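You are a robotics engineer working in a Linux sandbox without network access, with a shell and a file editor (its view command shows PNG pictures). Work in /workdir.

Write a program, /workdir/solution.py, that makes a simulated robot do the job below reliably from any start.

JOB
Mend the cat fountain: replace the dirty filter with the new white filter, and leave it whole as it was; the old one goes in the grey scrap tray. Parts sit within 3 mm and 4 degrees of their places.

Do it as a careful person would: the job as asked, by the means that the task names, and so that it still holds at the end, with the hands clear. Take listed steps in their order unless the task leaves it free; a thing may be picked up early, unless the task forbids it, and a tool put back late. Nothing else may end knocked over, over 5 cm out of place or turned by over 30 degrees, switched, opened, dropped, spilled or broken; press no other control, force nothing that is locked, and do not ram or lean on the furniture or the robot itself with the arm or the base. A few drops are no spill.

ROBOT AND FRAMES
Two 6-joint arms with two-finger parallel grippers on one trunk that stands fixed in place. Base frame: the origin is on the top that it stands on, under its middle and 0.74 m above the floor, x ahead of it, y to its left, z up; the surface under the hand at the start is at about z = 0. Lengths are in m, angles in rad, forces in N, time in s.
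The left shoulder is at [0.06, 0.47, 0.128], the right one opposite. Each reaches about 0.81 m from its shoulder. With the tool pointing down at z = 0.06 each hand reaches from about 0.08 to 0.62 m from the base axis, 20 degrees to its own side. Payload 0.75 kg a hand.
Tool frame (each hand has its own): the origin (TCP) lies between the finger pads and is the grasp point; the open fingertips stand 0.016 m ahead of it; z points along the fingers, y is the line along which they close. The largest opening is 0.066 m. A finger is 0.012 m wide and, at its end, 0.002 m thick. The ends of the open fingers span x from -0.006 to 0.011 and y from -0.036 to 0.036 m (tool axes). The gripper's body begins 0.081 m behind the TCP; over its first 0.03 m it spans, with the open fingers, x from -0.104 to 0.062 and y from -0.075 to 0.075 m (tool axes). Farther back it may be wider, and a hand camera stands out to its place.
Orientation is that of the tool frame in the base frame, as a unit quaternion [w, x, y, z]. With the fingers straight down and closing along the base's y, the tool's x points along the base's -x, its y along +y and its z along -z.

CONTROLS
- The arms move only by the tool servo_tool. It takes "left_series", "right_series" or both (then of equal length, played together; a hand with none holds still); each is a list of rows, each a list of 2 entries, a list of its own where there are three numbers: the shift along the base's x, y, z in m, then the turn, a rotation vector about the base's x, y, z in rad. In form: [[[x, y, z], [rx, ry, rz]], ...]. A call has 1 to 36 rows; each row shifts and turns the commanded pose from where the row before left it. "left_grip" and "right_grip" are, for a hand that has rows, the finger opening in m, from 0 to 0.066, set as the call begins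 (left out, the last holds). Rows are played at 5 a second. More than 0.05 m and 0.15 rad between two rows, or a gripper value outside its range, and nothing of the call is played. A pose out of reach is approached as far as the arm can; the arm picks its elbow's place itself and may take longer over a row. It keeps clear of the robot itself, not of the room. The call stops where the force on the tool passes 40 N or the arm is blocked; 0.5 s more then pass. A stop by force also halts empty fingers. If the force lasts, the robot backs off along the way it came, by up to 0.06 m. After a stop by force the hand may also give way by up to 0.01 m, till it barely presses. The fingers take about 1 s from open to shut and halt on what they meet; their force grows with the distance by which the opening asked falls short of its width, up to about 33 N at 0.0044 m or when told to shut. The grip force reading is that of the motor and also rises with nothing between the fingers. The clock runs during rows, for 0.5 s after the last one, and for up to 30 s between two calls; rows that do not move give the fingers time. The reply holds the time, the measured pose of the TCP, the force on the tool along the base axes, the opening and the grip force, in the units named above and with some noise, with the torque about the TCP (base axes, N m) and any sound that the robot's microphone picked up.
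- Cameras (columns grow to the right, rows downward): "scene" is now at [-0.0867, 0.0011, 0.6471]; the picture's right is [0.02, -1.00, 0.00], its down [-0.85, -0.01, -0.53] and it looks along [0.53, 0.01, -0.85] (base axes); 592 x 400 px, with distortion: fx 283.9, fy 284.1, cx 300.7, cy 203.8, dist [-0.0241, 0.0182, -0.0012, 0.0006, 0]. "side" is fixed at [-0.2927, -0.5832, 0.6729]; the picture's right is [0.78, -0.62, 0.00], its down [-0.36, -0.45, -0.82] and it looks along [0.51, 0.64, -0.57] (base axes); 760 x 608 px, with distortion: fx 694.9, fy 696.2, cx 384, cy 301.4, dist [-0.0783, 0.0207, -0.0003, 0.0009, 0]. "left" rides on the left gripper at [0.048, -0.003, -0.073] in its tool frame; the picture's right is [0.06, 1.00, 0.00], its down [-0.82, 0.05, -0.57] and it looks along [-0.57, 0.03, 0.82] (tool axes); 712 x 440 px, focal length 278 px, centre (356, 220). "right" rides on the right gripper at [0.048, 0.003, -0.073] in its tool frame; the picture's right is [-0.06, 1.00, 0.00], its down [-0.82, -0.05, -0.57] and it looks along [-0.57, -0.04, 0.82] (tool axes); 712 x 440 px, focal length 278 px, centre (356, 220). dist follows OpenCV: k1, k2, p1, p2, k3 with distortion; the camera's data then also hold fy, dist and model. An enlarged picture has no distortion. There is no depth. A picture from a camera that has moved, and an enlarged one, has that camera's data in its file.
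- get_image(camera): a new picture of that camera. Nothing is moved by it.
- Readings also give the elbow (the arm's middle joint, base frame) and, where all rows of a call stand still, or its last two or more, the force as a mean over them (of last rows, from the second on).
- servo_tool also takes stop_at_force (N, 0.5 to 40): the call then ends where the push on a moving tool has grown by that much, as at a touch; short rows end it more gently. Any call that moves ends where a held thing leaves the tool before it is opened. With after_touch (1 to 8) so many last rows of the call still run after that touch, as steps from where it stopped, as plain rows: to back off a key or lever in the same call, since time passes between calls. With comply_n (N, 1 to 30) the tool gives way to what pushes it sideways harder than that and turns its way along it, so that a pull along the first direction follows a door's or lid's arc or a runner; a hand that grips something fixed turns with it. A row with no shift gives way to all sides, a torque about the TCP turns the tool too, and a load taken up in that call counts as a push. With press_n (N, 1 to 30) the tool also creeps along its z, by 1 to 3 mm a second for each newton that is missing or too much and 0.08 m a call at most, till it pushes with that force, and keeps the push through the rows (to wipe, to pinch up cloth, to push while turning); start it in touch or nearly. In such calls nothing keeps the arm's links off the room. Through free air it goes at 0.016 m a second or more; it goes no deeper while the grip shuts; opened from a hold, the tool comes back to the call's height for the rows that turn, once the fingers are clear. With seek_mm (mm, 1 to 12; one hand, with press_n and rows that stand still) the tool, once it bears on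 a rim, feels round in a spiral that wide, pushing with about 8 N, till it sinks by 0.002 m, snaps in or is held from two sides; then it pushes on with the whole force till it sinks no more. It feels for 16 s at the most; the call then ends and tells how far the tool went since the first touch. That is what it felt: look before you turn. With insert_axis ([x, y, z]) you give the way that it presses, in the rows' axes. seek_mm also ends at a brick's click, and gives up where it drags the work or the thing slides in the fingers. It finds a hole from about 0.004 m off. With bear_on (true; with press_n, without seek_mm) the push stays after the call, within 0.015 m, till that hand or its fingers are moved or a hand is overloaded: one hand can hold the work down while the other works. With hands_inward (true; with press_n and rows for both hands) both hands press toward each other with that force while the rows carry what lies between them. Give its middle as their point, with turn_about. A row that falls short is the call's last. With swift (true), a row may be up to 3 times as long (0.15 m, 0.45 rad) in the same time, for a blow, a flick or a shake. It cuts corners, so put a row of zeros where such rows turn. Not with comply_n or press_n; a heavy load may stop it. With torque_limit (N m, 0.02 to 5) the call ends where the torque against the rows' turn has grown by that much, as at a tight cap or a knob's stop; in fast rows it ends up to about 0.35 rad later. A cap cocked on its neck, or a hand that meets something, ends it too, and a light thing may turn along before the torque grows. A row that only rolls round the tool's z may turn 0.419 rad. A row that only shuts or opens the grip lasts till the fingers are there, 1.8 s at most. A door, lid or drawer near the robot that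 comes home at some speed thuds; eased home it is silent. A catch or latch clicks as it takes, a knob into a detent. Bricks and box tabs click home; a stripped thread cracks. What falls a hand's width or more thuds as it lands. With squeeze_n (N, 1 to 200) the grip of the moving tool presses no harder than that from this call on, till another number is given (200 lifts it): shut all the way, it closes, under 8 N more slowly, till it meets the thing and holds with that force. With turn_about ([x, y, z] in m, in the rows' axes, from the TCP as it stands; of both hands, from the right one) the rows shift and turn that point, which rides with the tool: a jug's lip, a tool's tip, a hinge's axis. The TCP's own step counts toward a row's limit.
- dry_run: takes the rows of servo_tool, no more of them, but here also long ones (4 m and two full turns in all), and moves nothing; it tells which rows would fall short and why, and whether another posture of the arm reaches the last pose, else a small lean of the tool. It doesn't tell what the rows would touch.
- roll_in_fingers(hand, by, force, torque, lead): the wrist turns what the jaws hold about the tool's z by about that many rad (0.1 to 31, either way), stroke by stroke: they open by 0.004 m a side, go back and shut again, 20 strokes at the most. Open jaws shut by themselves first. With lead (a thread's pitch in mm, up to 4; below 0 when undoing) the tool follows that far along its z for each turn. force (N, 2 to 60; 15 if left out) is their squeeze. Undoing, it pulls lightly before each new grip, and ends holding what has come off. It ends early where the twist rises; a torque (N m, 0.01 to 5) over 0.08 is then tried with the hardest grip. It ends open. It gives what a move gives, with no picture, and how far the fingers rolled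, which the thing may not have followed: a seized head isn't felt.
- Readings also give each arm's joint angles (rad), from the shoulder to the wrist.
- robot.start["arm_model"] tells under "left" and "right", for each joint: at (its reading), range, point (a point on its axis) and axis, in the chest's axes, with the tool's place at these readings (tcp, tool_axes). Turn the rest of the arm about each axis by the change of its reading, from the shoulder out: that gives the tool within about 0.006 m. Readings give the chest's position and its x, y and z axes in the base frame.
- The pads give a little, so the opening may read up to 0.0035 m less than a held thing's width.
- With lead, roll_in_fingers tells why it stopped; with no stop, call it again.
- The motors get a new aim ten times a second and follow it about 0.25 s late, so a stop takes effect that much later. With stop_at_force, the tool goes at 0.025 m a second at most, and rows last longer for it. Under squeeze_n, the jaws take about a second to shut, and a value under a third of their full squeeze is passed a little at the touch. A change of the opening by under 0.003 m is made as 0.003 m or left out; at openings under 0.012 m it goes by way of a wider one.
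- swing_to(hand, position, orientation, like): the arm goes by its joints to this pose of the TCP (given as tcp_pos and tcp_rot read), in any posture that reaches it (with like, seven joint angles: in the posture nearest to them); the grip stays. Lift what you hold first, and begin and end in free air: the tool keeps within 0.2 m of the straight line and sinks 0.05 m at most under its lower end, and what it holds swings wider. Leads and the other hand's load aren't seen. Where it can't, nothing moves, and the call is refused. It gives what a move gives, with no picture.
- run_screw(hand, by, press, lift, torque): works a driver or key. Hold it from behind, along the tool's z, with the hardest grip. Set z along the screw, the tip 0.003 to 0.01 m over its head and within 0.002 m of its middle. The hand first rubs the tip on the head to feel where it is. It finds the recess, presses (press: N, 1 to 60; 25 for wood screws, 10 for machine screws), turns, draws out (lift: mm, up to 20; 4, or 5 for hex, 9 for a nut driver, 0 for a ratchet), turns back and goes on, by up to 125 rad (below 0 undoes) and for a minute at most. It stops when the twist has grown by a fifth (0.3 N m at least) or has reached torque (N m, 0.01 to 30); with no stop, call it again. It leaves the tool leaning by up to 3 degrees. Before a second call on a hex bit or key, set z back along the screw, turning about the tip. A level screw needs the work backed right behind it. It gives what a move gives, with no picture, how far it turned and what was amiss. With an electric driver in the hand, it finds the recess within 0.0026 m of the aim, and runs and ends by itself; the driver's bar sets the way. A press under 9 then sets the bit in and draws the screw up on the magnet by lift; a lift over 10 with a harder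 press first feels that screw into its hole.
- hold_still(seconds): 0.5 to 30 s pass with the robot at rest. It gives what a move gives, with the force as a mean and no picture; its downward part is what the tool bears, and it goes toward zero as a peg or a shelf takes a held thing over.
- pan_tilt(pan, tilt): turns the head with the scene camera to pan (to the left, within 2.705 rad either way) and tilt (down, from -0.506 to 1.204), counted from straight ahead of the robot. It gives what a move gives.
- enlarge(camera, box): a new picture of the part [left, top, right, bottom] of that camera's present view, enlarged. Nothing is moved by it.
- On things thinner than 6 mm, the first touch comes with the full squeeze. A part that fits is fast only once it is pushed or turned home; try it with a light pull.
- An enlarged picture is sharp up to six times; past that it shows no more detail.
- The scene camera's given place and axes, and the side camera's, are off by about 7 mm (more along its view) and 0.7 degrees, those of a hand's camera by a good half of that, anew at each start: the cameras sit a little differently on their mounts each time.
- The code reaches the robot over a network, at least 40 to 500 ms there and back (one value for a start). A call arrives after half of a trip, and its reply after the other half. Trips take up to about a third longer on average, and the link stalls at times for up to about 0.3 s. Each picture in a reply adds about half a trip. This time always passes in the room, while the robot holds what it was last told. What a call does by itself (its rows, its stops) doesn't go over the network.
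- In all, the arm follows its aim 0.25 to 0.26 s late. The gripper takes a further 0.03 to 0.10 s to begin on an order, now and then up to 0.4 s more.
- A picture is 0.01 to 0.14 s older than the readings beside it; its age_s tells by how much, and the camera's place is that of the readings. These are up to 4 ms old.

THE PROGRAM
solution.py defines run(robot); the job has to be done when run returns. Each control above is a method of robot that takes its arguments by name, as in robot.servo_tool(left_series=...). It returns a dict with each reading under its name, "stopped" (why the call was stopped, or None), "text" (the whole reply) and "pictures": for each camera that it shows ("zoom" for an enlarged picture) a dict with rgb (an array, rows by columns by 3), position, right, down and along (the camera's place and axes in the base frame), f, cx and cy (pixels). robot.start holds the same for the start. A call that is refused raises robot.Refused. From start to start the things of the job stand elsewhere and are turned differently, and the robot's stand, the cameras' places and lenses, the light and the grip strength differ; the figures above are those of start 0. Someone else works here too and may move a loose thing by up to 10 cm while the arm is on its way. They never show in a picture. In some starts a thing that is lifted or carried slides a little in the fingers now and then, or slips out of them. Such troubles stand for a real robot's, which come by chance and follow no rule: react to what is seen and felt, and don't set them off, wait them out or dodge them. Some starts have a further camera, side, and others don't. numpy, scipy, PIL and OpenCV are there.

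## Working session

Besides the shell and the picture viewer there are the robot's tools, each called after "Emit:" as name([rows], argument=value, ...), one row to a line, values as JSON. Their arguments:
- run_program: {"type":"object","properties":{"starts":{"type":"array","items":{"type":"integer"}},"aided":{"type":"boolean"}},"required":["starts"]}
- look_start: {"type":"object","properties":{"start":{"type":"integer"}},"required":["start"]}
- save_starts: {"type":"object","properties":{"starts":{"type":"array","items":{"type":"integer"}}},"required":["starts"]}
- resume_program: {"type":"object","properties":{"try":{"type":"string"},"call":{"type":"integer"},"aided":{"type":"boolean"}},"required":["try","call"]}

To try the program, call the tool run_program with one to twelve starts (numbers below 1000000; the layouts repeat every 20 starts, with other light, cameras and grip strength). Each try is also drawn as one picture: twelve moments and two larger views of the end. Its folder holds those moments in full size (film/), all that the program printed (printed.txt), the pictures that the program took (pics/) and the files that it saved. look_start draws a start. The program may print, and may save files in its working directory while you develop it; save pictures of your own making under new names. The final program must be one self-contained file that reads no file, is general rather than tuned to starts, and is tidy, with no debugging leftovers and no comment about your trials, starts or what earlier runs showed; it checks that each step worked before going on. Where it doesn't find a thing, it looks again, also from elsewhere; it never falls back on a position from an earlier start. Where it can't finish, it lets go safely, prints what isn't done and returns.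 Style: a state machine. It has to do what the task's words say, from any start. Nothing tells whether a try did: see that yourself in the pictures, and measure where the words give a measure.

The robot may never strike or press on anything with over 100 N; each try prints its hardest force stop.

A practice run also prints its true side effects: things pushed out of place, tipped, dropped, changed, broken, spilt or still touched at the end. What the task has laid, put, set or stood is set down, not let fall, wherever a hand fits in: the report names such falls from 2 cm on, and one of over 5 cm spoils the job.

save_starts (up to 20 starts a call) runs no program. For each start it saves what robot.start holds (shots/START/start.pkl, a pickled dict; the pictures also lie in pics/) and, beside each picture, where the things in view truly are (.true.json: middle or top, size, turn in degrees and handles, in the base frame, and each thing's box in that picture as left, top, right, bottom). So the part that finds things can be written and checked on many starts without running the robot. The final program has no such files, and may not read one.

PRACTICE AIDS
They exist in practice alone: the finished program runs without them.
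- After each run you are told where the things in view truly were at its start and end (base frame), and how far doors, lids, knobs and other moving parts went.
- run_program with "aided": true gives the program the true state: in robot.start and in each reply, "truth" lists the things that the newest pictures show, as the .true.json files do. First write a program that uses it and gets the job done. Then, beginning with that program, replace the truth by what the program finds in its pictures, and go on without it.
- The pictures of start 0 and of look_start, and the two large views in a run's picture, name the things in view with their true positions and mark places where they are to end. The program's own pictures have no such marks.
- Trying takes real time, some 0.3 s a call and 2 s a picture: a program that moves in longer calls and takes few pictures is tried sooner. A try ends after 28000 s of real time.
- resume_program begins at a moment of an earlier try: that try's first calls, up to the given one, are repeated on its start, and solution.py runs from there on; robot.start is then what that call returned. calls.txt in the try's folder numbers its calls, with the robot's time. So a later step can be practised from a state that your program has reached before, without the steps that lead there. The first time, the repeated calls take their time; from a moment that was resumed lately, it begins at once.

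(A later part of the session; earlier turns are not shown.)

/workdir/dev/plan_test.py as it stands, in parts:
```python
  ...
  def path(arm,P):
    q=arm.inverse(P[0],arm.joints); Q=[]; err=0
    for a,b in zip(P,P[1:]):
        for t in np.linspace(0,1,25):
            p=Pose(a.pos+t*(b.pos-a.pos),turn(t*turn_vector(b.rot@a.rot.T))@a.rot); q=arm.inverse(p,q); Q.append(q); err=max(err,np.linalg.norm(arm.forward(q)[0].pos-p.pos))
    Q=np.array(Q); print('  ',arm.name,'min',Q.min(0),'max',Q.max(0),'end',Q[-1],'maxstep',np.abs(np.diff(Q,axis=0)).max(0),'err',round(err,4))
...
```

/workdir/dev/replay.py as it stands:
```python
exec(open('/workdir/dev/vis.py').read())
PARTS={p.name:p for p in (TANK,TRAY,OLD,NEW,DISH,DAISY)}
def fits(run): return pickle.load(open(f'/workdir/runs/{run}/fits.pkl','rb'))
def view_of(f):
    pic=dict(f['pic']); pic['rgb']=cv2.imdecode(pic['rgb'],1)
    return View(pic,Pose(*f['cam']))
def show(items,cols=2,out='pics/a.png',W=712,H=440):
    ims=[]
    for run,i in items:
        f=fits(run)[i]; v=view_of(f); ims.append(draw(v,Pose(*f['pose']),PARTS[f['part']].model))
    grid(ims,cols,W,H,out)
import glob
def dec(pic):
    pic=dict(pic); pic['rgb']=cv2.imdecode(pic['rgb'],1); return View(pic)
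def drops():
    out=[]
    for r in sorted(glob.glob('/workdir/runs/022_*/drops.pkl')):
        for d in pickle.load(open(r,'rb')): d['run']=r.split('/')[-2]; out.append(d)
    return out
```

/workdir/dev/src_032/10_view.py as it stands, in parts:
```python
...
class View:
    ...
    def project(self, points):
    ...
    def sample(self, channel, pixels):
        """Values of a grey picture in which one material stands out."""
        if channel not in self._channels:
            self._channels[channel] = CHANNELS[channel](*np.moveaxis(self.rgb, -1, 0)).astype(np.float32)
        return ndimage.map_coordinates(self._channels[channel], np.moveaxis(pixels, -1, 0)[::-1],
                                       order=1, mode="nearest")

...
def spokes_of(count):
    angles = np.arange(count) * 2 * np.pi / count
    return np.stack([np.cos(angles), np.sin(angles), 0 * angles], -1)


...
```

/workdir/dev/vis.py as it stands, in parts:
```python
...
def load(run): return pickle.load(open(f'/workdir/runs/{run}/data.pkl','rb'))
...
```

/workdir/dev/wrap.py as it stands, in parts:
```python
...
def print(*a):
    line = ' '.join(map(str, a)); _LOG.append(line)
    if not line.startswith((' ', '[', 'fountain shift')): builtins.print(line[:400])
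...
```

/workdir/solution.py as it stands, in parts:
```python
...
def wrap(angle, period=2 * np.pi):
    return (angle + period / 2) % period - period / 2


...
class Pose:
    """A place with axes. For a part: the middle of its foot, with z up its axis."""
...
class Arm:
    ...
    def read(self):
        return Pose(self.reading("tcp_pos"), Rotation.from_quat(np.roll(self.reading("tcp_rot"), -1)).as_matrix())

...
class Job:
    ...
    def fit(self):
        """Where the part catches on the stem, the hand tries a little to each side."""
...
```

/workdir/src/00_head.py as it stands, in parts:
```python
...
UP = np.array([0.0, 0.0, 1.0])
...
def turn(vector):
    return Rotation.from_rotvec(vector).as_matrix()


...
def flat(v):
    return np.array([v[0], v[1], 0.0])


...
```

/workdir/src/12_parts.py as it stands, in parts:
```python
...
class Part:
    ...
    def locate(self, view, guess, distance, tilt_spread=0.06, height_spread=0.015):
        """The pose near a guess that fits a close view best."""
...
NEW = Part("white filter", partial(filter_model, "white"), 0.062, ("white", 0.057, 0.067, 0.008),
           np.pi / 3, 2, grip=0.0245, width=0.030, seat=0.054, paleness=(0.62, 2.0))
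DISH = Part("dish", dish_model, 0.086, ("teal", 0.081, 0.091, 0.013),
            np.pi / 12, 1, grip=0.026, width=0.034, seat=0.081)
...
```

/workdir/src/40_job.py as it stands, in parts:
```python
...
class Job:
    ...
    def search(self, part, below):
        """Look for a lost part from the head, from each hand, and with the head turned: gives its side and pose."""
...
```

```bash
cd /workdir; cat > dev/yaws.py <<'EOF'
import sys,glob,pickle,re,collections
sys.path.insert(0,'/workdir')
import numpy as np
from solution import *
TN = {'dish': 'teal dish', 'tank': 'fountain tank', 'daisy': 'daisy spout', 'dirty filter': 'dirty filter', 'white filter': 'white filter', 'scrap tray': 'grey scrap tray'}
PER={'dish':15,'daisy':45,'dirty filter':60,'white filter':60,'scrap tray':180}
stats=collections.defaultdict(list)
for r in sorted(glob.glob(f'/workdir/runs/{sys.argv[1]}*')):
    try: F=pickle.load(open(r+'/fits.pkl','rb'))
    except Exception: continue
    log=open(r+'/log.txt').read().split('\n')
    st={};cur=None
    for l in log:
        m=re.match(r'\[\d+s #\d+\] (\w+) .*? (left|right) ',l)
        if m: cur=(m[1],m[2])
        m=re.match(r'\s+#\d+ fit(\d+)',l)
        if m: st[int(m[1])]=cur
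    line=[]
    for i,f in enumerate(F):
        if f['part'] not in PER or f['share']<0.6: continue
        t=f['truth'].get(TN[f['part']])
        if not t or t['tilt']>8: continue
        p=Pose(*f['pose']); per=PER[f['part']]
        e=wrap(np.degrees(p.yaw)-t['yaw']-90,per)
        scene=f['cam'][0][2]>0.55
        s,h=st[i]
        if s=='HOLD': h={'left':'right','right':'left'}[h]
        who='S' if scene else h[0].upper()
        stats[(who if scene else 'H',f['part'],s if scene else '')].append(e)
        line.append(f"{who}{s[:2].lower()}.{f['part'][:3]}{e:+.0f}")
    if len(sys.argv)>2: print(r.split('/')[-1],' '.join(line))
for k,v in sorted(stats.items()): print(k,len(v),'mean %.1f sd %.1f max %.1f'%(np.mean(v),np.std(v),np.abs(v).max()))
EOF
python3 dev/yaws.py 031_start3[3-6] v | cut -c1-1500; echo; python3 dev/yaws.py 031_; python3 - <<'EOF'
import pickle
F=pickle.load(open('/workdir/runs/031_start33/fits.pkl','rb'))
print(F[-1]['truth'])
EOF
```

```text
031_start33 Ssu.dis-0 Ssu.scr-1 Ssu.whi+30 Lho.dis+0 Lho.dis+0 Lho.dis+0 Rta.dis+1 Rta.dis+1 Rta.dai+1 Run.dai+1 Rli.dai+1 Rpa.dai+0 Ssu.dis-1 Ssu.scr-1 Ssu.whi+30 Ssu.dai-1 Lta.dis+1 Lta.dis+0 Lta.dis+0 Lli.dis+1 Lpa.dis+0 Ssu.scr-1 Ssu.whi+30 Ssu.dis-1 Ssu.dai-1 Rsi.scr+1 Rsi.scr+1 Rta.dir-30 Rli.dir-29 Ssc.scr-1 Rsc.dir-29 Ssu.scr-1 Ssu.dir+29 Ssu.whi+30 Ssu.dis-1 Ssu.dai-1 Lta.whi-29 Lta.whi-30 Lta.whi-30 Lli.whi-29 Lfi.whi-29 Lre.whi-30 Ssu.scr-1 Ssu.dir+29 Ssu.dis-1 Ssu.dai-1 Lta.dis+1 Lta.dis+0 Lta.dis+0 Lli.dis+1 Lfi.dis+1 Lre.dis+1 Ssu.dis-0 Ssu.scr-1 Ssu.dir+29 Ssu.dai-1 Rsi.dis+1 Rsi.dis+1 Rta.dai+1 Rta.dai+1 Rta.dai+1 Rli.dai+0 Sfi.dis-0 Rfi.dai+1 Rre.dai+0 Ssu.dis-0 Ssu.scr-1 Ssu.dir+29
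031_start34 Ssu.dis-1 Ssu.scr-1 Ssu.whi+29 Lho.dis+1 Lho.dis+2 Lho.dis+2 Rta.dis+2 Rta.dis+2 Rta.dai+2 Run.dai+2 Rli.dai+2 Ssu.dis-1 Ssu.scr-1 Ssu.whi+29 Ssu.dai-1 Lta.dis-1 Lta.dis-0 Lta.dis+1 Lli.dis-0 Lpa.dis+1 Ssu.scr-1 Ssu.whi+29 Ssu.dis-1 Ssu.dai-1 Rsi.scr+2 Rsi.scr+2 Rta.dir-28 Rli.dir-28 Ssc.scr-1 Rsc.dir-28 Ssu.scr-1 Ssu.dir+29 Ssu.whi+29 Ssu.dis-1 Ssu.dai-1 Lta.whi-30 Lta.whi-29 Lta.whi-29 Lli.whi-30 Lfi.whi+30 Lre.whi-30 Ssu.scr-1 Ssu.dir+29 Ssu.dis-1 Ssu.dai-1 Lta.dis+0 Lta.dis+0 Lta.dis+1 Lli.dis-0 Lfi.dis-0 Lre.dis+0 Ssu.dis-1 Ssu.scr-1 Ssu.dir+29 Ssu.dai-1 Rsi.dis+2 Rsi.dis+2 Rta.dai+2 Rta.dai+2 Sfi.dis-1 Rfi.dai+2 Rre.dai+3 Ssu.dis-1 Ssu.scr-1 Ssu.dir+29
031_start35 Ssu.dis-0 Ssu.scr-0 Ssu.whi+30 Lho.dis-2 Lho.dis-2 Lho.dis-2 Rta.dis-1 Rta.dis-1 Rta.dai-2 Run.dai-2 Rli.dai-2 Ssu.dis-0 Ssu.scr-0 Ssu.whi+30 Ssu.dai-1 Lta.dis+1 Lta.dis+1 Lta.dis+1 Lli.dis+1 Lpa.dis-0 Ssu.scr-0 Ssu.whi+30 Ssu.dis+0 Ssu.dai-1 Rsi.scr-2 Rsi.scr-3 Rta.dir+27 Rli.dir+29 Ssc.scr-0 Rsc.dir+27 Ssu.scr-0 Ssu.dir+30 Ssu.whi+30 Ssu.dis+0 Ssu.dai-1 Lta.whi-30 Lta.whi+30 Lta.whi+30 Lli.whi-29 Lfi.whi-29 Lre.whi-29 Ssu.scr-0 Ssu.dir+30 Ssu.dis+0 Ssu.dai-1 Lta.dis+1 Lta.dis+0 Lta.dis-1 Lli.dis+1 Lfi.dis+1 Lre.dis+1 Ssu.dis-1 Ssu.scr-0 Ssu.dir+30 Ssu.dai-1 Rsi.dis-2 Rsi.dis-2 Rta.dai-3 Ssu.dis-1 Ssu.scr-0 Ssu.dir+30 Ssu.dai-1 Rsi.dis-2 Rsi.dis-2 Rta.dai-3 Rta.dai-3 Sfi.dis-1 Rfi.dai-2 Rre.dai-2 Ssu.dis-1 Ssu.scr-0 Ssu.dir+30
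031_start36 Ssu.dis+0 Ssu.scr-0 Ssu.whi+30 Lho.dis-2 Lho.dis-2 Rta.dis+0 Rta.dis+1 Rta.dai+1 Run.dai+0 Rli.dai+0 Rpa.dai+1 Ssu.dis+0 Ssu.scr-0 Ssu.whi+30 Ssu.dai-0 Lta.dis-1 Lta.dis-1 Lta.dis-1 Lli.dis-1 Lpa.dis-1 Ssu.scr-0 Ssu.whi+30 Ssu.dis-0 Ssu.dai+0 Rsi.scr+0 Rsi.scr+0 Rta.dir-30 Rli.dir-30 Ssc.scr-0 Rsc.dir-29 Ssu.scr-0 Ssu.dir-30 Ssu.whi+30 Ssu.dis-0 Ssu.dai-0 Lta.whi+29 Lta.whi+29 Lta.whi+29 Lli.whi+29 Lfi.whi+29 Lre.whi+29 Ssu.scr-0 Ssu.dir-30 Ssu.dis-0 Ssu.dai+0 Lta.dis-1 Lta.dis-1 Lta.dis-1 Lli.dis-1 Lfi.dis-1 Lre.dis-1 Ssu.dis-0 Ssu.scr-0 Ssu.dir-30 Ssu.dai-0 Rsi.dis+0 Rsi.dis-0 Rta.dai+1 Rta.dai+1 Rta.dai+1 Rli.dai+0 Sfi.dis-0 Rfi.dai-0 Rre.dai-0 Ssu.dis-0 Ssu.scr-0 Ssu.dir-30
('H', 'daisy', '') 35 mean 0.2 sd 1.6 max 3.4
('H', 'dirty filter', '') 12 mean -14.8 sd 24.5 max 29.9
('H', 'dish', '') 73 mean 0.0 sd 1.2 max 2.4
('H', 'scrap tray', '') 8 mean 0.3 sd 1.7 max 2.6
('H', 'white filter', '') 24 mean -7.4 sd 28.4 max 29.8
('S', 'daisy', 'SURVEY') 21 mean -0.7 sd 0.4 max 1.0
('S', 'dirty filter', 'SURVEY') 17 mean 15.2 sd 25.1 max 30.0
('S', 'dish', 'FIT') 4 mean -0.6 sd 0.2 max 0.8
('S', 'dish', 'SURVEY') 29 mean -0.5 sd 0.4 max 1.3
('S', 'scrap tray', 'SCRAP') 4 mean -0.5 sd 0.3 max 0.9
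('S', 'scrap tray', 'SURVEY') 29 mean -0.5 sd 0.3 max 0.9
('S', 'white filter', 'SURVEY') 16 mean 29.6 sd 0.2 max 29.8

('H', 'daisy', '') 106 mean 1.4 sd 2.7 max 10.3
('H', 'dirty filter', '') 42 mean -3.7 sd 27.9 max 29.9
('H', 'dish', '') 217 mean 0.2 sd 2.3 max 7.4
('H', 'scrap tray', '') 24 mean 0.2 sd 1.9 max 2.8
('H', 'white filter', '') 88 mean -4.1 sd 27.2 max 30.0
('S', 'daisy', 'SURVEY') 65 mean -0.1 sd 0.6 max 1.0
('S', 'dirty filter', 'SURVEY') 53 mean 4.9 sd 29.2 max 30.0
('S', 'dirty filter', 'TRACE') 3 mean 8.1 sd 15.3 max 29.7
('S', 'dish', 'FIT') 12 mean -0.2 sd 0.5 max 0.8
('S', 'dish', 'SURVEY') 89 mean -0.2 sd 0.5 max 1.3
('S', 'dish', 'TRACE') 1 mean 0.8 sd 0.0 max 0.8
('S', 'scrap tray', 'SCRAP') 12 mean -0.2 sd 0.4 max 0.9
('S', 'scrap tray', 'SURVEY') 89 mean -0.2 sd 0.4 max 0.9
('S', 'white filter', 'SURVEY') 51 mean 7.4 sd 28.6 max 30.0
('S', 'white filter', 'TRACE') 2 mean -13.7 sd 15.7 max 29.4
{'fountain tank': {'name': 'fountain tank', 'centre': [0.215, 0.087, 0.064], 'size': [0.17, 0.17, 0.127], 'yaw': -99.0, 'tilt': 0, 'foot_top_z': [0.0, 0.127]}, 'white filter': {'name': 'white filter', 'centre': [0.215, 0.086, 0.069], 'size': [0.124, 0.124, 0.031], 'yaw': -97.0, 'tilt': 0, 'foot_top_z': [0.054, 0.085]}, 'teal dish': {'name': 'teal dish', 'centre': [0.216, 0.086, 0.098], 'size': [0.172, 0.172, 0.034], 'yaw': -98.0, 'tilt': 0, 'foot_top_z': [0.081, 0.115]}, 'daisy spout': {'name': 'daisy spout', 'centre': [0.215, 0.087, 0.131], 'size': [0.056, 0.056, 0.028], 'yaw': -98.0, 'tilt': 0, 'foot_top_z': [0.117, 0.145]}, 'leaflet': {'name': 'leaflet', 'centre': [0.506, 0.043, 0.133], 'size': [0.42, 0.193, 0.265], 'yaw': -99.0, 'tilt': 0, 'foot_top_z': [0.0, 0.265]}, 'grey scrap tray': {'name': 'grey scrap tray', 'centre': [0.321, -0.286, 0.018],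 'size': [0.19, 0.18, 0.035], 'yaw': -90.0, 'tilt': 0, 'foot_top_z': [0.0, 0.035]}, 'dirty filter': {'name': 'dirty filter', 'centre': [0.319, -0.283, 0.02], 'size': [0.124, 0.124, 0.031], 'yaw': -136.0, 'tilt': 0, 'foot_top_z': [0.004, 0.035]}}
```

```bash
cd /workdir; sed -i "s/e=wrap(np.degrees(p.yaw)-t\['yaw'\]-90,per)/e=wrap(np.degrees(p.yaw)-t['yaw'],per)/" dev/yaws.py; cat > dev/endyaw.py <<'EOF'
import sys,glob,re
def w(a,p): return (a+p/2)%p-p/2
for r in sorted(sum((glob.glob(f'/workdir/runs/{a}*') for a in sys.argv[1:]),[])):
    try: L=open(r+'/log.txt').read().strip().split('\n')
    except Exception: continue
    y={m[0]:float(m[1]) for m in re.findall(r'(\w+) \([^)]*\) y(-?\d+)',L[-1])}
    y0=float(re.search(r' y(-?\d+)',L[0])[1])
    try: print(r.split('/')[-1],'tank turned %+.0f  filter %+.0f dish %+.0f daisy %+.0f'%(y['tank']-y0,w(y['white']-y['tank'],60),w(y['dish']-y['tank'],15),w(y['daisy']-y['tank'],45)))
    except KeyError: print(r,L[-1][:100])
EOF
python3 dev/endyaw.py 026_ 031_; python3 dev/yaws.py 031_ v | grep -v "start3[3-6]" | sed 's/Ssu\.[a-z]*[+-][0-9]* //g' | cut -c1-700
```

```text
026_start20 tank turned -1  filter +0 dish +3 daisy +1
026_start21 tank turned -1  filter +0 dish +0 daisy +0
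026_start22 tank turned +0  filter +2 dish +0 daisy +0
026_start23 tank turned +0  filter +1 dish +0 daisy +0
026_start24 tank turned -1  filter +6 dish -3 daisy +1
026_start25 tank turned +0  filter +4 dish +0 daisy +0
026_start26 tank turned +0  filter +2 dish +3 daisy +0
026_start27 tank turned +2  filter +5 dish -1 daisy -2
026_start28 tank turned +0  filter -1 dish -2 daisy -3
026_start29 tank turned +1  filter +0 dish +2 daisy -1
026_start30 tank turned +0  filter -14 dish +4 daisy -13
026_start31 tank turned +1  filter -2 dish -1 daisy -1
031_start104 tank turned +0  filter +5 dish -2 daisy +1
031_start126 tank turned +0  filter +0 dish +1 daisy +1
031_start128 tank turned +0  filter -2 dish -1 daisy -2
031_start30 tank turned +0  filter -9 dish -1 daisy +2
031_start32 tank turned +7  filter -4 dish -6 daisy -6
031_start33 tank turned +0  filter +2 dish +1 daisy +1
031_start34 tank turned +0  filter +3 dish +1 daisy -1
031_start35 tank turned +0  filter -2 dish +1 daisy +1
031_start36 tank turned +1  filter +3 dish +4 daisy +0
031_start37 tank turned -1  filter +3 dish -1 daisy +1
031_start38 tank turned +0  filter -4 dish +0 daisy +4
031_start39 tank turned +0  filter +2 dish +0 daisy +0
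031_start104 Lho.dis-4 Lho.dis-4 Rta.dis+2 Rta.dis+2 Rta.dai+3 Run.dai+2 Rli.dai+2 Rpa.dai+3 Lta.dis-1 Lta.dis-1 Lta.dis-1 Lli.dis-1 Lpa.dis-2 Rsi.scr-88 Rsi.scr-87 Rta.dir+3 Rli.dir+2 Ssc.scr-90 Rsc.dir+3 Lta.whi-3 Lta.whi-3 Lta.whi-2 Lta.whi-3 Lta.whi-2 Lta.whi-2 Lta.whi-3 Lta.whi-2 Lta.whi-3 Lta.whi-2 Lta.whi-2 Lta.whi-3 Lta.whi-3 Lli.whi-1 Lfi.whi-1 Lre.whi-1 Lta.dis-2 Lta.dis-2 Lta.dis-2 Str.dis+1 Lta.dis-1 Lta.dis-2 Lta.dis-2 Lli.dis-1 Lfi.dis-0 Lre.dis-1 Rsi.dis+2 Rsi.dis+2 Rta.dai+2 Rta.dai+3 Sfi.dis+1 Rfi.dai+2 Rre.dai+2 Ssu.dir+0
031_start126 Lho.dis+1 Lho.dis+1 Rta.dis-2 Rta.dis-2 Rta.dai-2 Run.dai-2 Rli.dai-2 Lta.dis+1 Lta.dis+1 Lta.dis+1 Lli.dis+0 Lpa.dis+0 Rsi.scr+88 Rsi.scr+88 Rta.dir-1 Rli.dir-3 Ssc.scr+90 Rsc.dir-2 Lta.whi+0 Lta.whi+0 Lta.whi+1 Lli.whi-0 Lfi.whi+0 Lre.whi-0 Lta.dis+0 Lta.dis+0 Lta.dis+0 Lli.dis-0 Lfi.dis+0 Lre.dis+0 Rsi.dis-2 Rsi.dis-2 Rta.dai-1 Rta.dai-1 Sfi.dis-0 Rfi.dai-3 Rre.dai-3 Ssu.dir+0
031_start128 Lho.dis+0 Lho.dis+0 Rta.dis-1 Rta.dis-0 Rta.dai+0 Run.dai-0 Rli.dai-1 Rpa.dai-1 Rta.dis-1 Rta.dis-1 Rta.dis-0 Rli.dis-1 Rpa.dis-0 Rsi.scr+89 Rsi.scr+89 Rta.dir-0 Rli.dir-1 Ssc.scr+89 Rsc.dir+0 Lta.whi+1 Lta.whi+1 Lta.whi+1 Lli.whi+3 Lfi.whi+3 Lre.whi+2 Rta.dis-1 Rta.dis-0 Rta.dis+1 Rli.dis-0 Rfi.dis-1 Rre.dis-1 Lsi.dis+2 Lsi.dis+2 Lta.dai+2 Lta.dai+1 Lta.dai+1 Lli.dai+2 Sfi.dis-1 Lfi.dai+2 Lfi.dai+2 Lfi.dai+2 Lre.dai+2 Ssu.dir-0
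031_start30 Rho.dis-3 Rho.dis-3 Rho.dis-3 Lta.dis+7 Lta.dis+7 Lta.dai+8 Lun.dai+8 Lli.dai+7 Rta.dis-0 Rta.dis-0 Rta.dis-0 Rli.dis+0 Rpa.dis-0 Rsi.scr-90 Rsi.scr+90 Rta.dir-0 Rli.dir+0 Ssc.scr-90 Rsc.dir-0 Lta.whi+10 Lta.whi+10 Lta.whi+9 Lta.whi+10 Lta.whi+10 Str.whi+1 Str.whi-28 Lta.whi+10 Lta.whi+10 Lta.whi+10 Lta.whi+10 Lli.whi+8 Lfi.whi+7 Lre.whi+8 Rta.dis-1 Rta.dis-1 Rta.dis-1 Rli.dis+0 Rfi.dis+0 Rre.dis+0 Lsi.dis-7 Lsi.dis-7 Lta.dai+9 Lta.dai+10 Sfi.dis+0 Lfi.dai+7 Lre.dai+7 Ssu.dir+0
031_start32 Rho.dis+1 Rho.dis+1 Lta.dis+5 Lta.dis+5 Lta.dai+6 Lun.dai+4 Lli.dai+4 Lpa.dai+5 Lta.dis+5 Lta.dis+6 Lta.dis+6 Lli.dis+5 Lpa.dis+7 Lta.dir+6 Str.dir+27 Str.dir-0 Str.dir+27 Lta.dir+6 Lli.dir+5 Lpa.dir+5 Rsi.scr+89 Rsi.scr+89 Rta.dir-1 Rta.dir-1 Rta.dir-1 Rli.dir-2 Ssc.scr+90 Rsc.dir-1 Lta.whi+5 Lta.whi+6 Lta.whi+6 Lli.whi+3 Lfi.whi+4 Lre.whi+4 Lta.dis+6 Lta.dis+6 Lta.dis-7 Lli.dis+5 Lfi.dis+5 Lre.dis+6 Lsi.dis+4 Lsi.dis+5 Lta.dai+5 Lta.dai+5 Lta.dai+6 Lli.dai+4 Sfi.dis+0 Lfi.dai+4 Lre.dai+4 Ssu.dir-0
031_start37 Lho.dis-0 Lho.dis-0 Rta.dis+2 Rta.dis+2 Rta.dai+2 Run.dai+2 Rli.dai+3 Lta.dis+0 Lta.dis+0 Lta.dis-0 Lli.dis+1 Lpa.dis-0 Rsi.scr-87 Rsi.scr-87 Rta.dir+3 Rli.dir+2 Ssc.scr-90 Rsc.dir+3 Lta.whi-0 Lta.whi-0 Lta.whi-0 Lli.whi+0 Lfi.whi+0 Lre.whi+0 Lta.dis-0 Lta.dis-0 Lta.dis-0 Lli.dis-0 Lfi.dis+0 Lre.dis+0 Rsi.dis+2 Rsi.dis+2 Rta.dai+3 Rsi.dis+2 Rsi.dis+2 Rta.dai+3 Rta.dai+3 Sfi.dis-0 Rfi.dai+2 Rre.dai+2 Ssu.dir-0
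031_start38 Rho.dis-3 Rho.dis-3 Lta.dis+1 Lta.dis+1 Lta.dai+1 Lun.dai+1 Lli.dai+1 Lpa.dai+2 Rta.dis-3 Rta.dis-3 Rta.dis-2 Rli.dis-3 Rpa.dis-2 Rsi.scr+87 Rsi.scr+88 Rta.dir-2 Rli.dir-3 Ssc.scr-89 Rsc.dir-2 Lta.whi+2 Lta.whi+2 Lta.whi+2 Lli.whi+2 Lfi.whi+2 Lre.whi+2 Rta.dis-3 Rta.dis-2 Rta.dis-2 Rta.dis-2 Rli.dis-2 Rfi.dis-3 Rre.dis-3 Lsi.dis+1 Lsi.dis+1 Lta.dai+2 Lta.dai+3 Sfi.dis+1 Lfi.dai+2 Lre.dai+1 Ssu.dir+1
031_start39 Rho.dis-0 Rho.dis-1 Rho.dis-1 Lta.dis-1 Lta.dis-1 Lta.dai-2 Lun.dai-0 Lli.dai-1 Lpa.dai-3 Rta.dis+2 Rta.dis+2 Rta.dis+2 Rli.dis+3 Rpa.dis+2 Rsi.scr-87 Rsi.scr-88 Rta.dir+2 Rli.dir+3 Ssc.scr+90 Rsc.dir+2 Lta.whi-3 Lta.whi-4 Lta.whi-3 Lli.whi-2 Lfi.whi-1 Lre.whi-2 Rta.dis+2 Rta.dis+1 Rta.dis+1 Rli.dis+3 Rfi.dis+3 Rre.dis+2 Lsi.dis-1 Lsi.dis-1 Lta.dai-3 Lta.dai-3 Lli.dai-2 Sfi.dis-1 Lfi.dai-1 Lfi.dai-1 Lfi.dai-1 Lre.dai-1 Ssu.dir-0
('H', 'daisy', '') 106 mean 1.4 sd 2.7 max 10.3
('H', 'dirty filter', '') 42 mean 0.6 sd 2.3 max 6.2
('H', 'dish', '') 217 mean 0.2 sd 2.3 max 7.4
('H', 'scrap tray', '') 24 mean -7.3 sd 88.1 max 89.9
('H', 'white filter', '') 88 mean 1.3 sd 3.8 max 10.4
('S', 'daisy', 'SURVEY') 65 mean -0.1 sd 0.6 max 1.0
('S', 'dirty filter', 'SURVEY') 53 mean -0.2 sd 0.5 max 1.2
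('S', 'dirty filter', 'TRACE') 3 mean 18.1 sd 13.0 max 27.5
('S', 'dish', 'FIT') 12 mean -0.2 sd 0.5 max 0.8
('S', 'dish', 'SURVEY') 89 mean -0.2 sd 0.5 max 1.3
('S', 'dish', 'TRACE') 1 mean 0.8 sd 0.0 max 0.8
('S', 'scrap tray', 'SCRAP') 12 mean 29.8 sd 84.5 max 90.0
('S', 'scrap tray', 'SURVEY') 89 mean 27.2 sd 85.4 max 90.0
('S', 'white filter', 'SURVEY') 51 mean -0.2 sd 0.5 max 1.1
('S', 'white filter', 'TRACE') 2 mean -13.7 sd 14.3 max 28.0
```

```bash
cd /workdir; cat dev/vis.py | head -40; cat > /tmp/v.py <<'EOF'
exec(open('/workdir/dev/replay.py').read())
import re
ims=[]
for run in ['031_start30','031_start33','031_start38','031_start128']:
    F=fits(run); log=open(f'/workdir/runs/{run}/log.txt').read().split('\n'); cur=None
    for l in log:
        m=re.match(r'\[\d+s #\d+\] (\w+) (\w+)',l)
        if m: cur=(m[1],m[2])
        m=re.match(r'\s+#\d+ fit(\d+) scene',l)
        if m and cur[0]=='FIT':
            ims.append(np.clip(view_of(F[int(m[1])]).rgb,0,255).astype(np.uint8))
ims=[cv2.resize(i,(480,324)) for i in ims[:12]]
from PIL import Image
Image.fromarray(np.vstack([np.hstack(ims[i:i+3]) for i in range(0,12,3)])).save('pics/a.png')
EOF
python3 /tmp/v.py; grep -E "^\[.*(TAKE|SIGHT|LIFT) white|sunk left" runs/031_start104/log.txt | sed -n 1,22p | cut -c1-170
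```

```text
import sys,pickle,glob,json,os,time
for f in ('00_head','10_view','12_parts'): exec(open(f'/workdir/src/{f}.py').read())
np.set_printoptions(precision=4,suppress=True,linewidth=200)
def load(run): return pickle.load(open(f'/workdir/runs/{run}/data.pkl','rb'))
def tr(d,name):
    for t in d['truth'] or []:
        if t['name']==name: return t
TN={'dish':'teal dish','tank':'fountain tank','daisy':'daisy spout','dirty filter':'dirty filter','white filter':'white filter','scrap tray':'grey scrap tray'}
def tpose(d,part):
    t=tr(d,TN[part.name]); return Pose([*t['centre'][:2],t['foot_top_z'][0]],turn(UP*np.radians(t['yaw']+(90 if part is TRAY else 0))))
def draw(view,pose,model,im=None,S=2,span=3):
    if im is None: im=cv2.resize(view.rgb.astype(np.uint8)[:,:,::-1].copy(),None,fx=S,fy=S,interpolation=cv2.INTER_CUBIC)
    for e in model(pose.local(view.camera.pos)):
        px=view.project(pose(e.points))
        for p in px[view.unhidden(px)]: cv2.circle(im,tuple(((p+0.5)*S-0.5).round().astype(int)),1,(0,0,255),-1)
        P,n,px,_=find_edges(view,pose,e,span)
        for p in px: cv2.circle(im,tuple(((p+0.5)*S-0.5).round().astype(int)),1,(0,255,0),-1)
    return im
def grid(ims,cols,W=640,H=400,out='pics/a.png'):
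    ims=[cv2.resize(i,(W,H),interpolation=cv2.INTER_AREA) for i in ims]
    while len(ims)%cols: ims.append(ims[0]*0)
    cv2.imwrite(out,np.vstack([np.hstack(ims[i:i+cols]) for i in range(0,len(ims),cols)]))
def toolpose(st,h): return Pose(st[h+'_tcp_pos'],Rotation.from_quat(np.roll(st[h+'_tcp_rot'],-1)).as_matrix())
    #16 sunk left off (1.2 4.1 -5.4) ang [ 2.  -0.2  0.9] daisy (230.0 -4.0 117.0) y-98 t0 | tank (230.0 -4.0 0.5) y-98 t0
    #18 sunk left off (3.2 4.8 -3.8) ang [ 1.6 -0.1  1.2] daisy (230.0 -4.0 117.0) y-98 t0 | tank (230.0 -4.0 0.5) y-98 t0
    #92 sunk left off (-0.6 -0.6 -0.4) ang [-0.3  0.3  0.1] dish (230.0 -4.0 81.0) y-98 t0 | tank (230.0 -4.0 0.5) y-98 t0
    #95 sunk left off (0.1 0.6 -1.0) ang [ 0.2 -0.1 -0.1] dish (230.0 -4.0 81.0) y-98 t0 | tank (230.0 -4.0 0.5) y-98 t0
    #108 sunk left off (-0.3 -0.3 -0.3) ang [ 0.2  0.3 -0.5] dish (76.0 157.0 47.0) y-112 t0 | tank (230.0 -4.0 0.5) y-98 t0
[366s #192] SIGHT white filter left lean 15 swerve 0 open 0.0659 white (323.0 201.0 0.5) y-98 t0
    #198 sunk left off (-0.2 1.5 -1.7) ang [ 0.2 -0.2 -0.1] white (323.0 201.0 0.5) y-98 t0 | tank (230.0 -4.0 0.5) y-98 t0
[389s #199] TAKE white filter left lean 15 swerve 0 open 0.0659 white (323.0 201.0 0.5) y-98 t0
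    #206 sunk left off (-0.3 0.5 0.8) ang [ 0.2  0.4 -0.3] white (323.0 201.0 0.5) y-98 t0 | tank (230.0 -4.0 0.5) y-98 t0
    #210 sunk left off (1.5 -2.2 1.4) ang [-0.5 -0.8 -0.3] white (323.0 201.0 0.5) y-98 t0 | tank (230.0 -4.0 0.5) y-98 t0
    #214 sunk left off (-0.9 1.4 -0.0) ang [-0.   0.9  0.1] white (323.0 201.0 0.5) y-98 t0 | tank (230.0 -4.0 0.5) y-98 t0
    #218 sunk left off (0.4 -2.4 0.6) ang [-0.4 -0.7 -0.1] white (323.0 201.0 0.5) y-98 t0 | tank (230.0 -4.0 0.5) y-98 t0
[445s #228] SIGHT white filter left lean 15 swerve 0 open 0.0659 white (323.0 201.0 0.5) y-98 t0
    #234 sunk left off (0.0 0.3 2.8) ang [ 0.1  0.1 -0.1] white (323.0 201.0 0.5) y-98 t0 | tank (230.0 -4.0 0.5) y-98 t0
[467s #235] TAKE white filter left lean 15 swerve 0 open 0.0659 white (323.0 201.0 0.5) y-98 t0
    #242 sunk left off (0.3 0.5 0.9) ang [-0.   0.4 -0.3] white (323.0 201.0 0.5) y-98 t0 | tank (230.0 -4.0 0.5) y-98 t0
    #246 sunk left off (-1.1 0.3 -2.1) ang [-0.5 -0.6 -0.5] white (323.0 201.0 0.5) y-98 t0 | tank (230.0 -4.0 0.5) y-98 t0
    #250 sunk left off (-1.1 -0.5 0.2) ang [-0.3  0.3  0.2] white (323.0 201.0 0.5) y-98 t0 | tank (230.0 -4.0 0.5) y-98 t0
    #254 sunk left off (1.1 0.7 -3.7) ang [-0.1 -0.5 -0.2] white (323.0 201.0 0.5) y-98 t0 | tank (230.0 -4.0 0.5) y-98 t0
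[523s #264] SIGHT white filter left lean 15 swerve 0 open 0.0659 white (323.0 201.0 0.5) y-98 t0
    #270 sunk left off (0.2 0.4 0.3) ang [ 0.1 -0.  -0. ] white (323.0 201.0 0.5) y-98 t0 | tank (230.0 -4.0 0.5) y-98 t0
[546s #271] TAKE white filter left lean 15 swerve 0 open 0.0659 white (323.0 201.0 0.5) y-98 t0
```

View /workdir/pics/a.png

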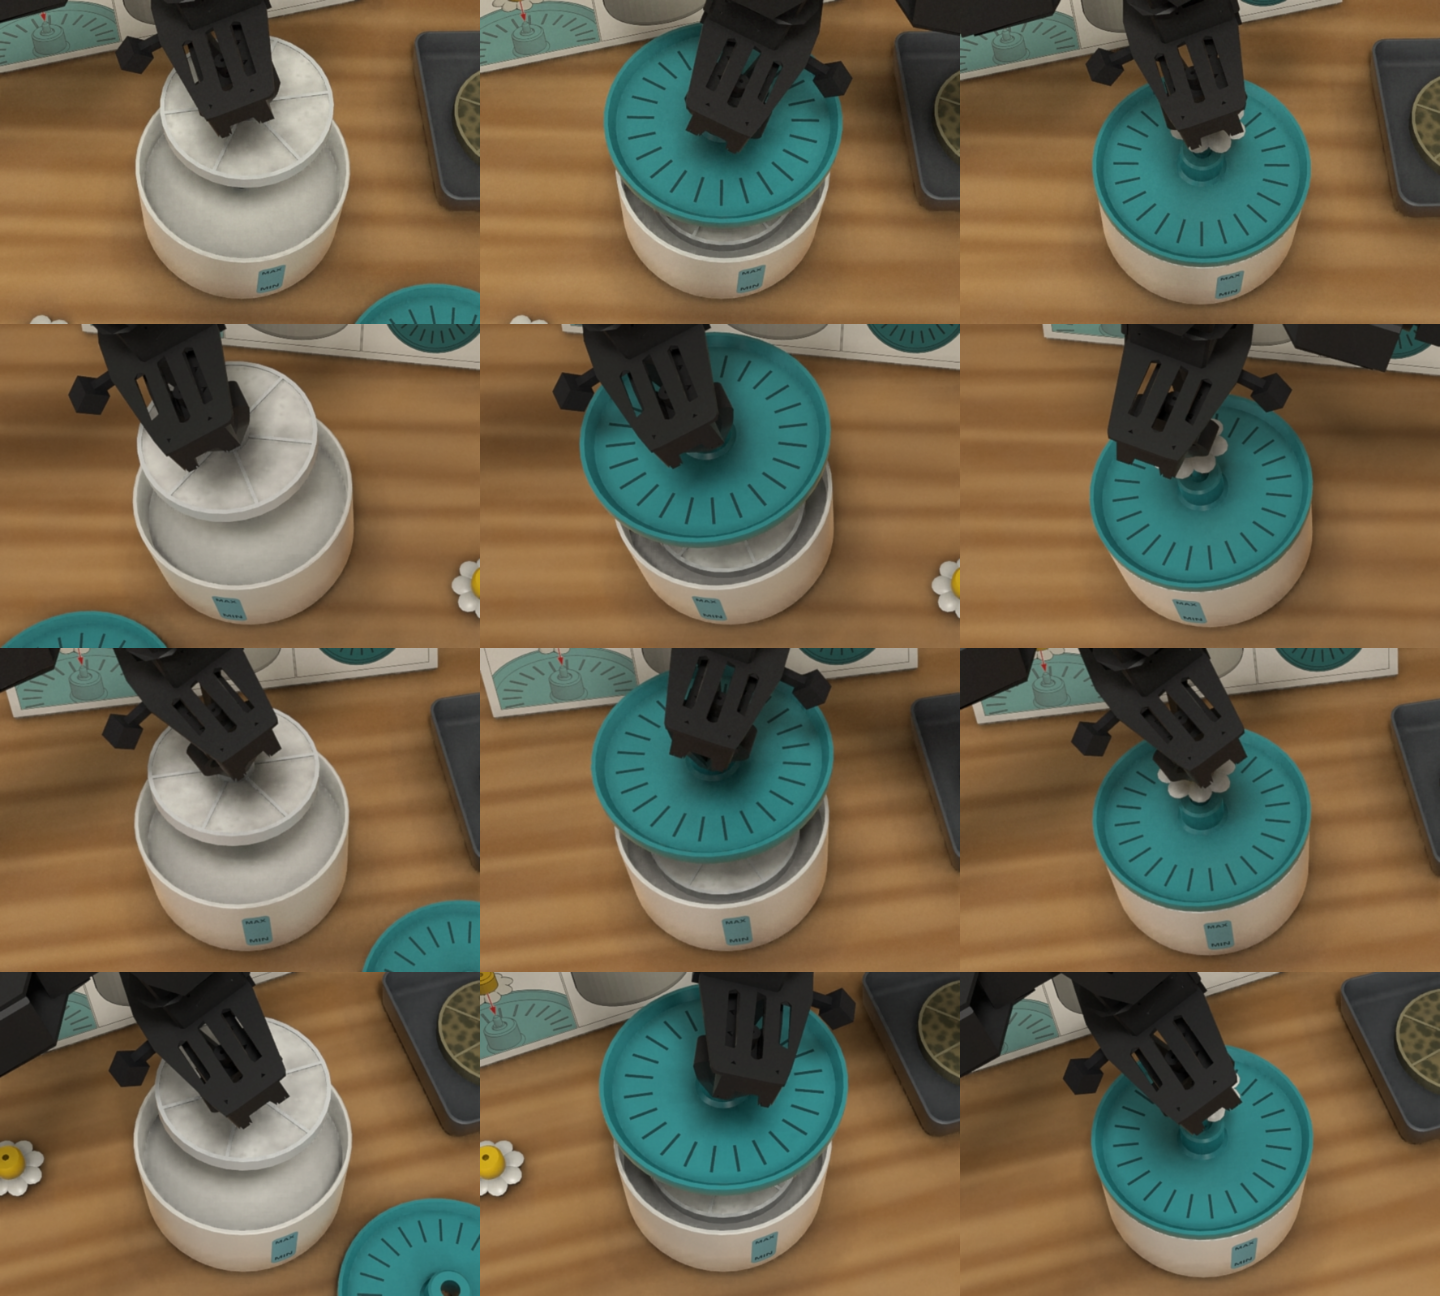

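```bash
cd /workdir; cat > /tmp/m.py <<'EOF'
import glob,re
for r in sorted(glob.glob('/workdir/runs/026_*')+glob.glob('/workdir/runs/031_*')):
    try: L=open(r+'/log.txt').read().split('\n')
    except Exception: continue
    last={};state=None
    for l in L:
        m=re.match(r'\[\d+s #\d+\] (\w+)',l)
        if m: state=m[1]
        if l.startswith('[') or 'sunk' in l:
            for n,x,y,z,yaw in re.findall(r'(daisy|dish|white|dirty|tank) \((-?[\d.]+) (-?[\d.]+) (-?[\d.]+)\) y(-?\d+)',l):
                p=(float(x),float(y),float(z),float(yaw))
                q=last.get(n)
                if q and p[2]<2 and q[2]<2 and abs(p[0]-q[0])+abs(p[1]-q[1])>8: print(r.split('/')[-1],state,n,q,p)
                last[n]=p
EOF
python3 /tmp/m.py | head -30
cat > /tmp/l.py <<'EOF'
exec(open('/workdir/dev/replay.py').read())
import re
E=[];H={}
for r in sorted(glob.glob('/workdir/runs/031_*')):
    run=r.split('/')[-1]; F=fits(run); log=open(r+'/log.txt').read().split('\n'); cur=None; row=[];held=[]
    for l in log:
        m=re.match(r'\[\d+s #\d+\] (\w+) (\w+)',l)
        if m: cur=(m[1],m[2])
        m=re.match(r'\s+#\d+ fit(\d+) scene (dish|tank)',l)
        if not m: continue
        f=F[int(m[1])]; v=view_of(f); p=Pose(*f['pose'])
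        if cur[0]=='SURVEY' and f['guess'][0][2]>(0.05 if m[2]=='dish' else -1):
            foot=p.pos-UP*(0.081 if m[2]=='dish' else 0)
            out=spokes_of(720); out=out[out@flat(v.camera.pos-foot)>0.11]
            zs=np.array([0.025,0.035,0.045,0.055])
            px=v.project(foot+0.085*out+UP*zs[:,None,None])
            t=v.sample('teal',px)
            if len(E)==0: print(t[:,::8].round())
            w=np.clip(t,0,8).sum(0)@out
            e=np.degrees(wrap(np.arctan2(w[1],w[0])-np.radians(f['truth']['fountain tank']['yaw']-90)))
            row.append(f'{m[2][0]}{e:+.1f}'); E.append(e)
        if cur[0]=='FIT' and cur[1]!='daisy':
            part=NEW if cur[1]=='white' else DISH
            t=f['truth'][TN[part.name]]
            g=Pose(np.r_[t['centre'][:2],0.158]+[0.006,-0.008,0.004],turn(UP*np.radians(t['yaw']+5)))
            q=part.locate(v,g,0.03,tilt_spread=0.02,height_spread=0.012)
            held.append(f"{cur[1]} sh {q.share:.2f} n {q.support} e {np.degrees(wrap(q.yaw-np.radians(t['yaw']),part.period)):+.1f} t{t['tilt']}")
    print(run,' '.join(row),held)
print(np.mean(E),np.std(E))
EOF
python3 /tmp/l.py | cut -c1-260
```

```text
026_start20 TAKE white (285.0, 265.0, 0.5, -62.0) (243.0, 322.0, 0.5, -62.0)
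026_start23 TAKE white (288.0, 334.0, 0.5, -92.0) (327.0, 288.0, 0.5, -92.0)
026_start24 TAKE dish (97.0, 158.0, 0.0, -110.0) (32.0, 214.0, 0.0, -110.0)
026_start29 TAKE dirty (184.0, -7.0, 0.5, -105.0) (125.0, 20.0, 0.5, -104.0)
031_start128 TAKE dish (63.0, -235.0, 0.0, -66.0) (42.0, -192.0, 0.0, -65.0)
031_start32 TAKE tank (219.0, 153.0, 0.5, -92.0) (218.0, 162.0, 0.5, -86.0)
031_start35 TAKE daisy (164.0, -121.0, 0.0, -91.0) (78.0, -167.0, 0.0, -96.0)
031_start37 TAKE daisy (135.0, -137.0, 0.0, -69.0) (68.0, -179.0, 0.0, -69.0)
031_start38 TAKE dish (124.0, -155.0, 0.0, -77.0) (103.0, -102.0, 0.0, -78.0)
[[-28. -28. -27. -26. -24. -23. -21. -21. -21. -20. -19. -19. -19. -15.  23.  22.  21.  -9. -19. -20. -21. -22. -22. -22. -23. -22. -23. -25. -27. -28. -29. -29. -31. -30. -28.]
 [-27. -27. -27. -26. -24. -22. -22. -21. -19. -19. -18. -17. -17. -15.  29.  27.  26.  -5. -18. -19. -20. -20. -20. -20. -21. -22. -23. -24. -25. -26. -28. -29. -30. -28. -30.]
 [-27. -26. -25. -24. -24. -22. -21. -20. -20. -19. -19. -18. -17. -14.  31.  28.  27.  -4. -17. -17. -18. -19. -19. -19. -20. -20. -21. -22. -23. -24. -25. -27. -28. -29. -29.]
 [-26. -26. -24. -23. -22. -20. -20. -19. -18. -17. -18. -17. -15. -14.  30.  28.  27.  -1. -16. -17. -17. -18. -18. -19. -19. -20. -20. -21. -22. -22. -23. -25. -26. -28. -28.]]Traceback (most recent call last):
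  File "/tmp/l.py", line 26, in <module>
    q=part.locate(v,g,0.03,tilt_spread=0.02,height_spread=0.012)
  File "<string>", line 154, in locate
  File "<string>", line 105, in candidates
  File "<string>", line 20, in grid
cv2.error: OpenCV(4.12.0) :-1: error: (-5:Bad argument) in function 'resize'
> Overload resolution failed:
>  - Can't parse 'dsize'. Sequence item with index 0 has a wrong type
>  - Can't parse 'dsize'. Sequence item with index 0 has a wrong type
```

```bash
cd /workdir; sed -i 's/\bgrid(/lattice(/' src/*.py; grep -n "lattice\|meshgrid" src/*.py; sed -i '/if len(E)==0: print/d' /tmp/l.py; python3 /tmp/l.py | cut -c1-260
```

```text
src/00_head.py:40:def lattice(xs, ys, zs):
src/00_head.py:41:    return np.stack(np.meshgrid(xs, ys, zs), -1).reshape(-1, 3)
src/12_parts.py:105:        shifts = lattice(line, line, heights)
src/12_parts.py:194:        shifts = shift + lattice(line, line, line)
src/30_scene.py:107:        spots = lattice(np.arange(0.06, 0.46, 0.01), np.arange(-0.5, 0.505, 0.01), [0.0])
031_start104 d+0.4 d+0.3 t+0.7 t+0.7 t+0.7 t+0.7 t+0.7 d-0.2 d+0.6 ['white sh 0.92 n 138 e +0.1 t1', 'dish sh 0.92 n 202 e -0.0 t1']
031_start126 d+0.5 d+0.5 t+0.1 t+0.3 t+0.2 d+0.1 d+0.1 ['white sh 0.95 n 145 e +0.0 t1', 'dish sh 0.94 n 208 e -0.2 t0']
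031_start128 d-0.5 d-0.7 t-0.2 t-0.1 t-0.1 d-0.4 d-0.3 ['white sh 0.89 n 126 e -0.5 t1', 'dish sh 0.94 n 211 e -0.5 t1']
031_start30 d-0.0 d+0.1 t+0.6 t+0.8 t+0.7 d+0.3 d+0.3 ['white sh 0.91 n 135 e +0.3 t2', 'dish sh 0.88 n 192 e +0.5 t1']
031_start32 d-0.3 d-0.4 t+0.3 t+0.8 t+0.8 t+0.8 d-0.5 d-0.5 ['white sh 0.93 n 143 e -0.1 t1', 'dish sh 0.92 n 193 e -0.1 t1']
031_start33 d-0.3 d+0.4 t-0.6 t-0.4 t-0.4 d-0.9 d-0.9 ['white sh 0.93 n 138 e -0.8 t0', 'dish sh 0.92 n 206 e -0.4 t1']
031_start34 d-1.4 d-1.5 t-1.2 t-1.1 t-1.2 d-2.0 d-1.9 ['white sh 0.98 n 153 e -0.8 t1', 'dish sh 0.93 n 206 e -0.4 t1']
031_start35 d-0.1 d-0.0 t-0.2 t-0.0 t-0.1 d-0.7 d-0.7 d-0.7 ['white sh 0.96 n 152 e -0.2 t0', 'dish sh 0.92 n 205 e -0.2 t0']
031_start36 d+0.1 d+0.2 t-1.1 t-0.8 t-0.9 d-0.5 d-0.5 ['white sh 0.94 n 136 e +0.2 t1', 'dish sh 0.93 n 203 e -0.7 t1']
031_start37 d-0.3 d+0.2 t+0.1 t+0.4 t+0.4 d+0.3 d+0.3 d+0.4 ['white sh 0.95 n 139 e +0.5 t1', 'dish sh 0.92 n 199 e +0.4 t1']
031_start38 d+0.7 d+0.7 t+0.4 t+0.5 t+0.5 d+0.9 d+0.9 ['white sh 0.93 n 141 e +1.0 t3', 'dish sh 0.92 n 201 e +0.2 t0']
031_start39 d-0.5 d-0.3 t-0.3 t-0.3 t-0.3 d+0.3 d+0.3 ['white sh 0.93 n 130 e -0.8 t1', 'dish sh 0.94 n 208 e -0.6 t0']
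-0.06933615163761718 0.6441548262220144
```

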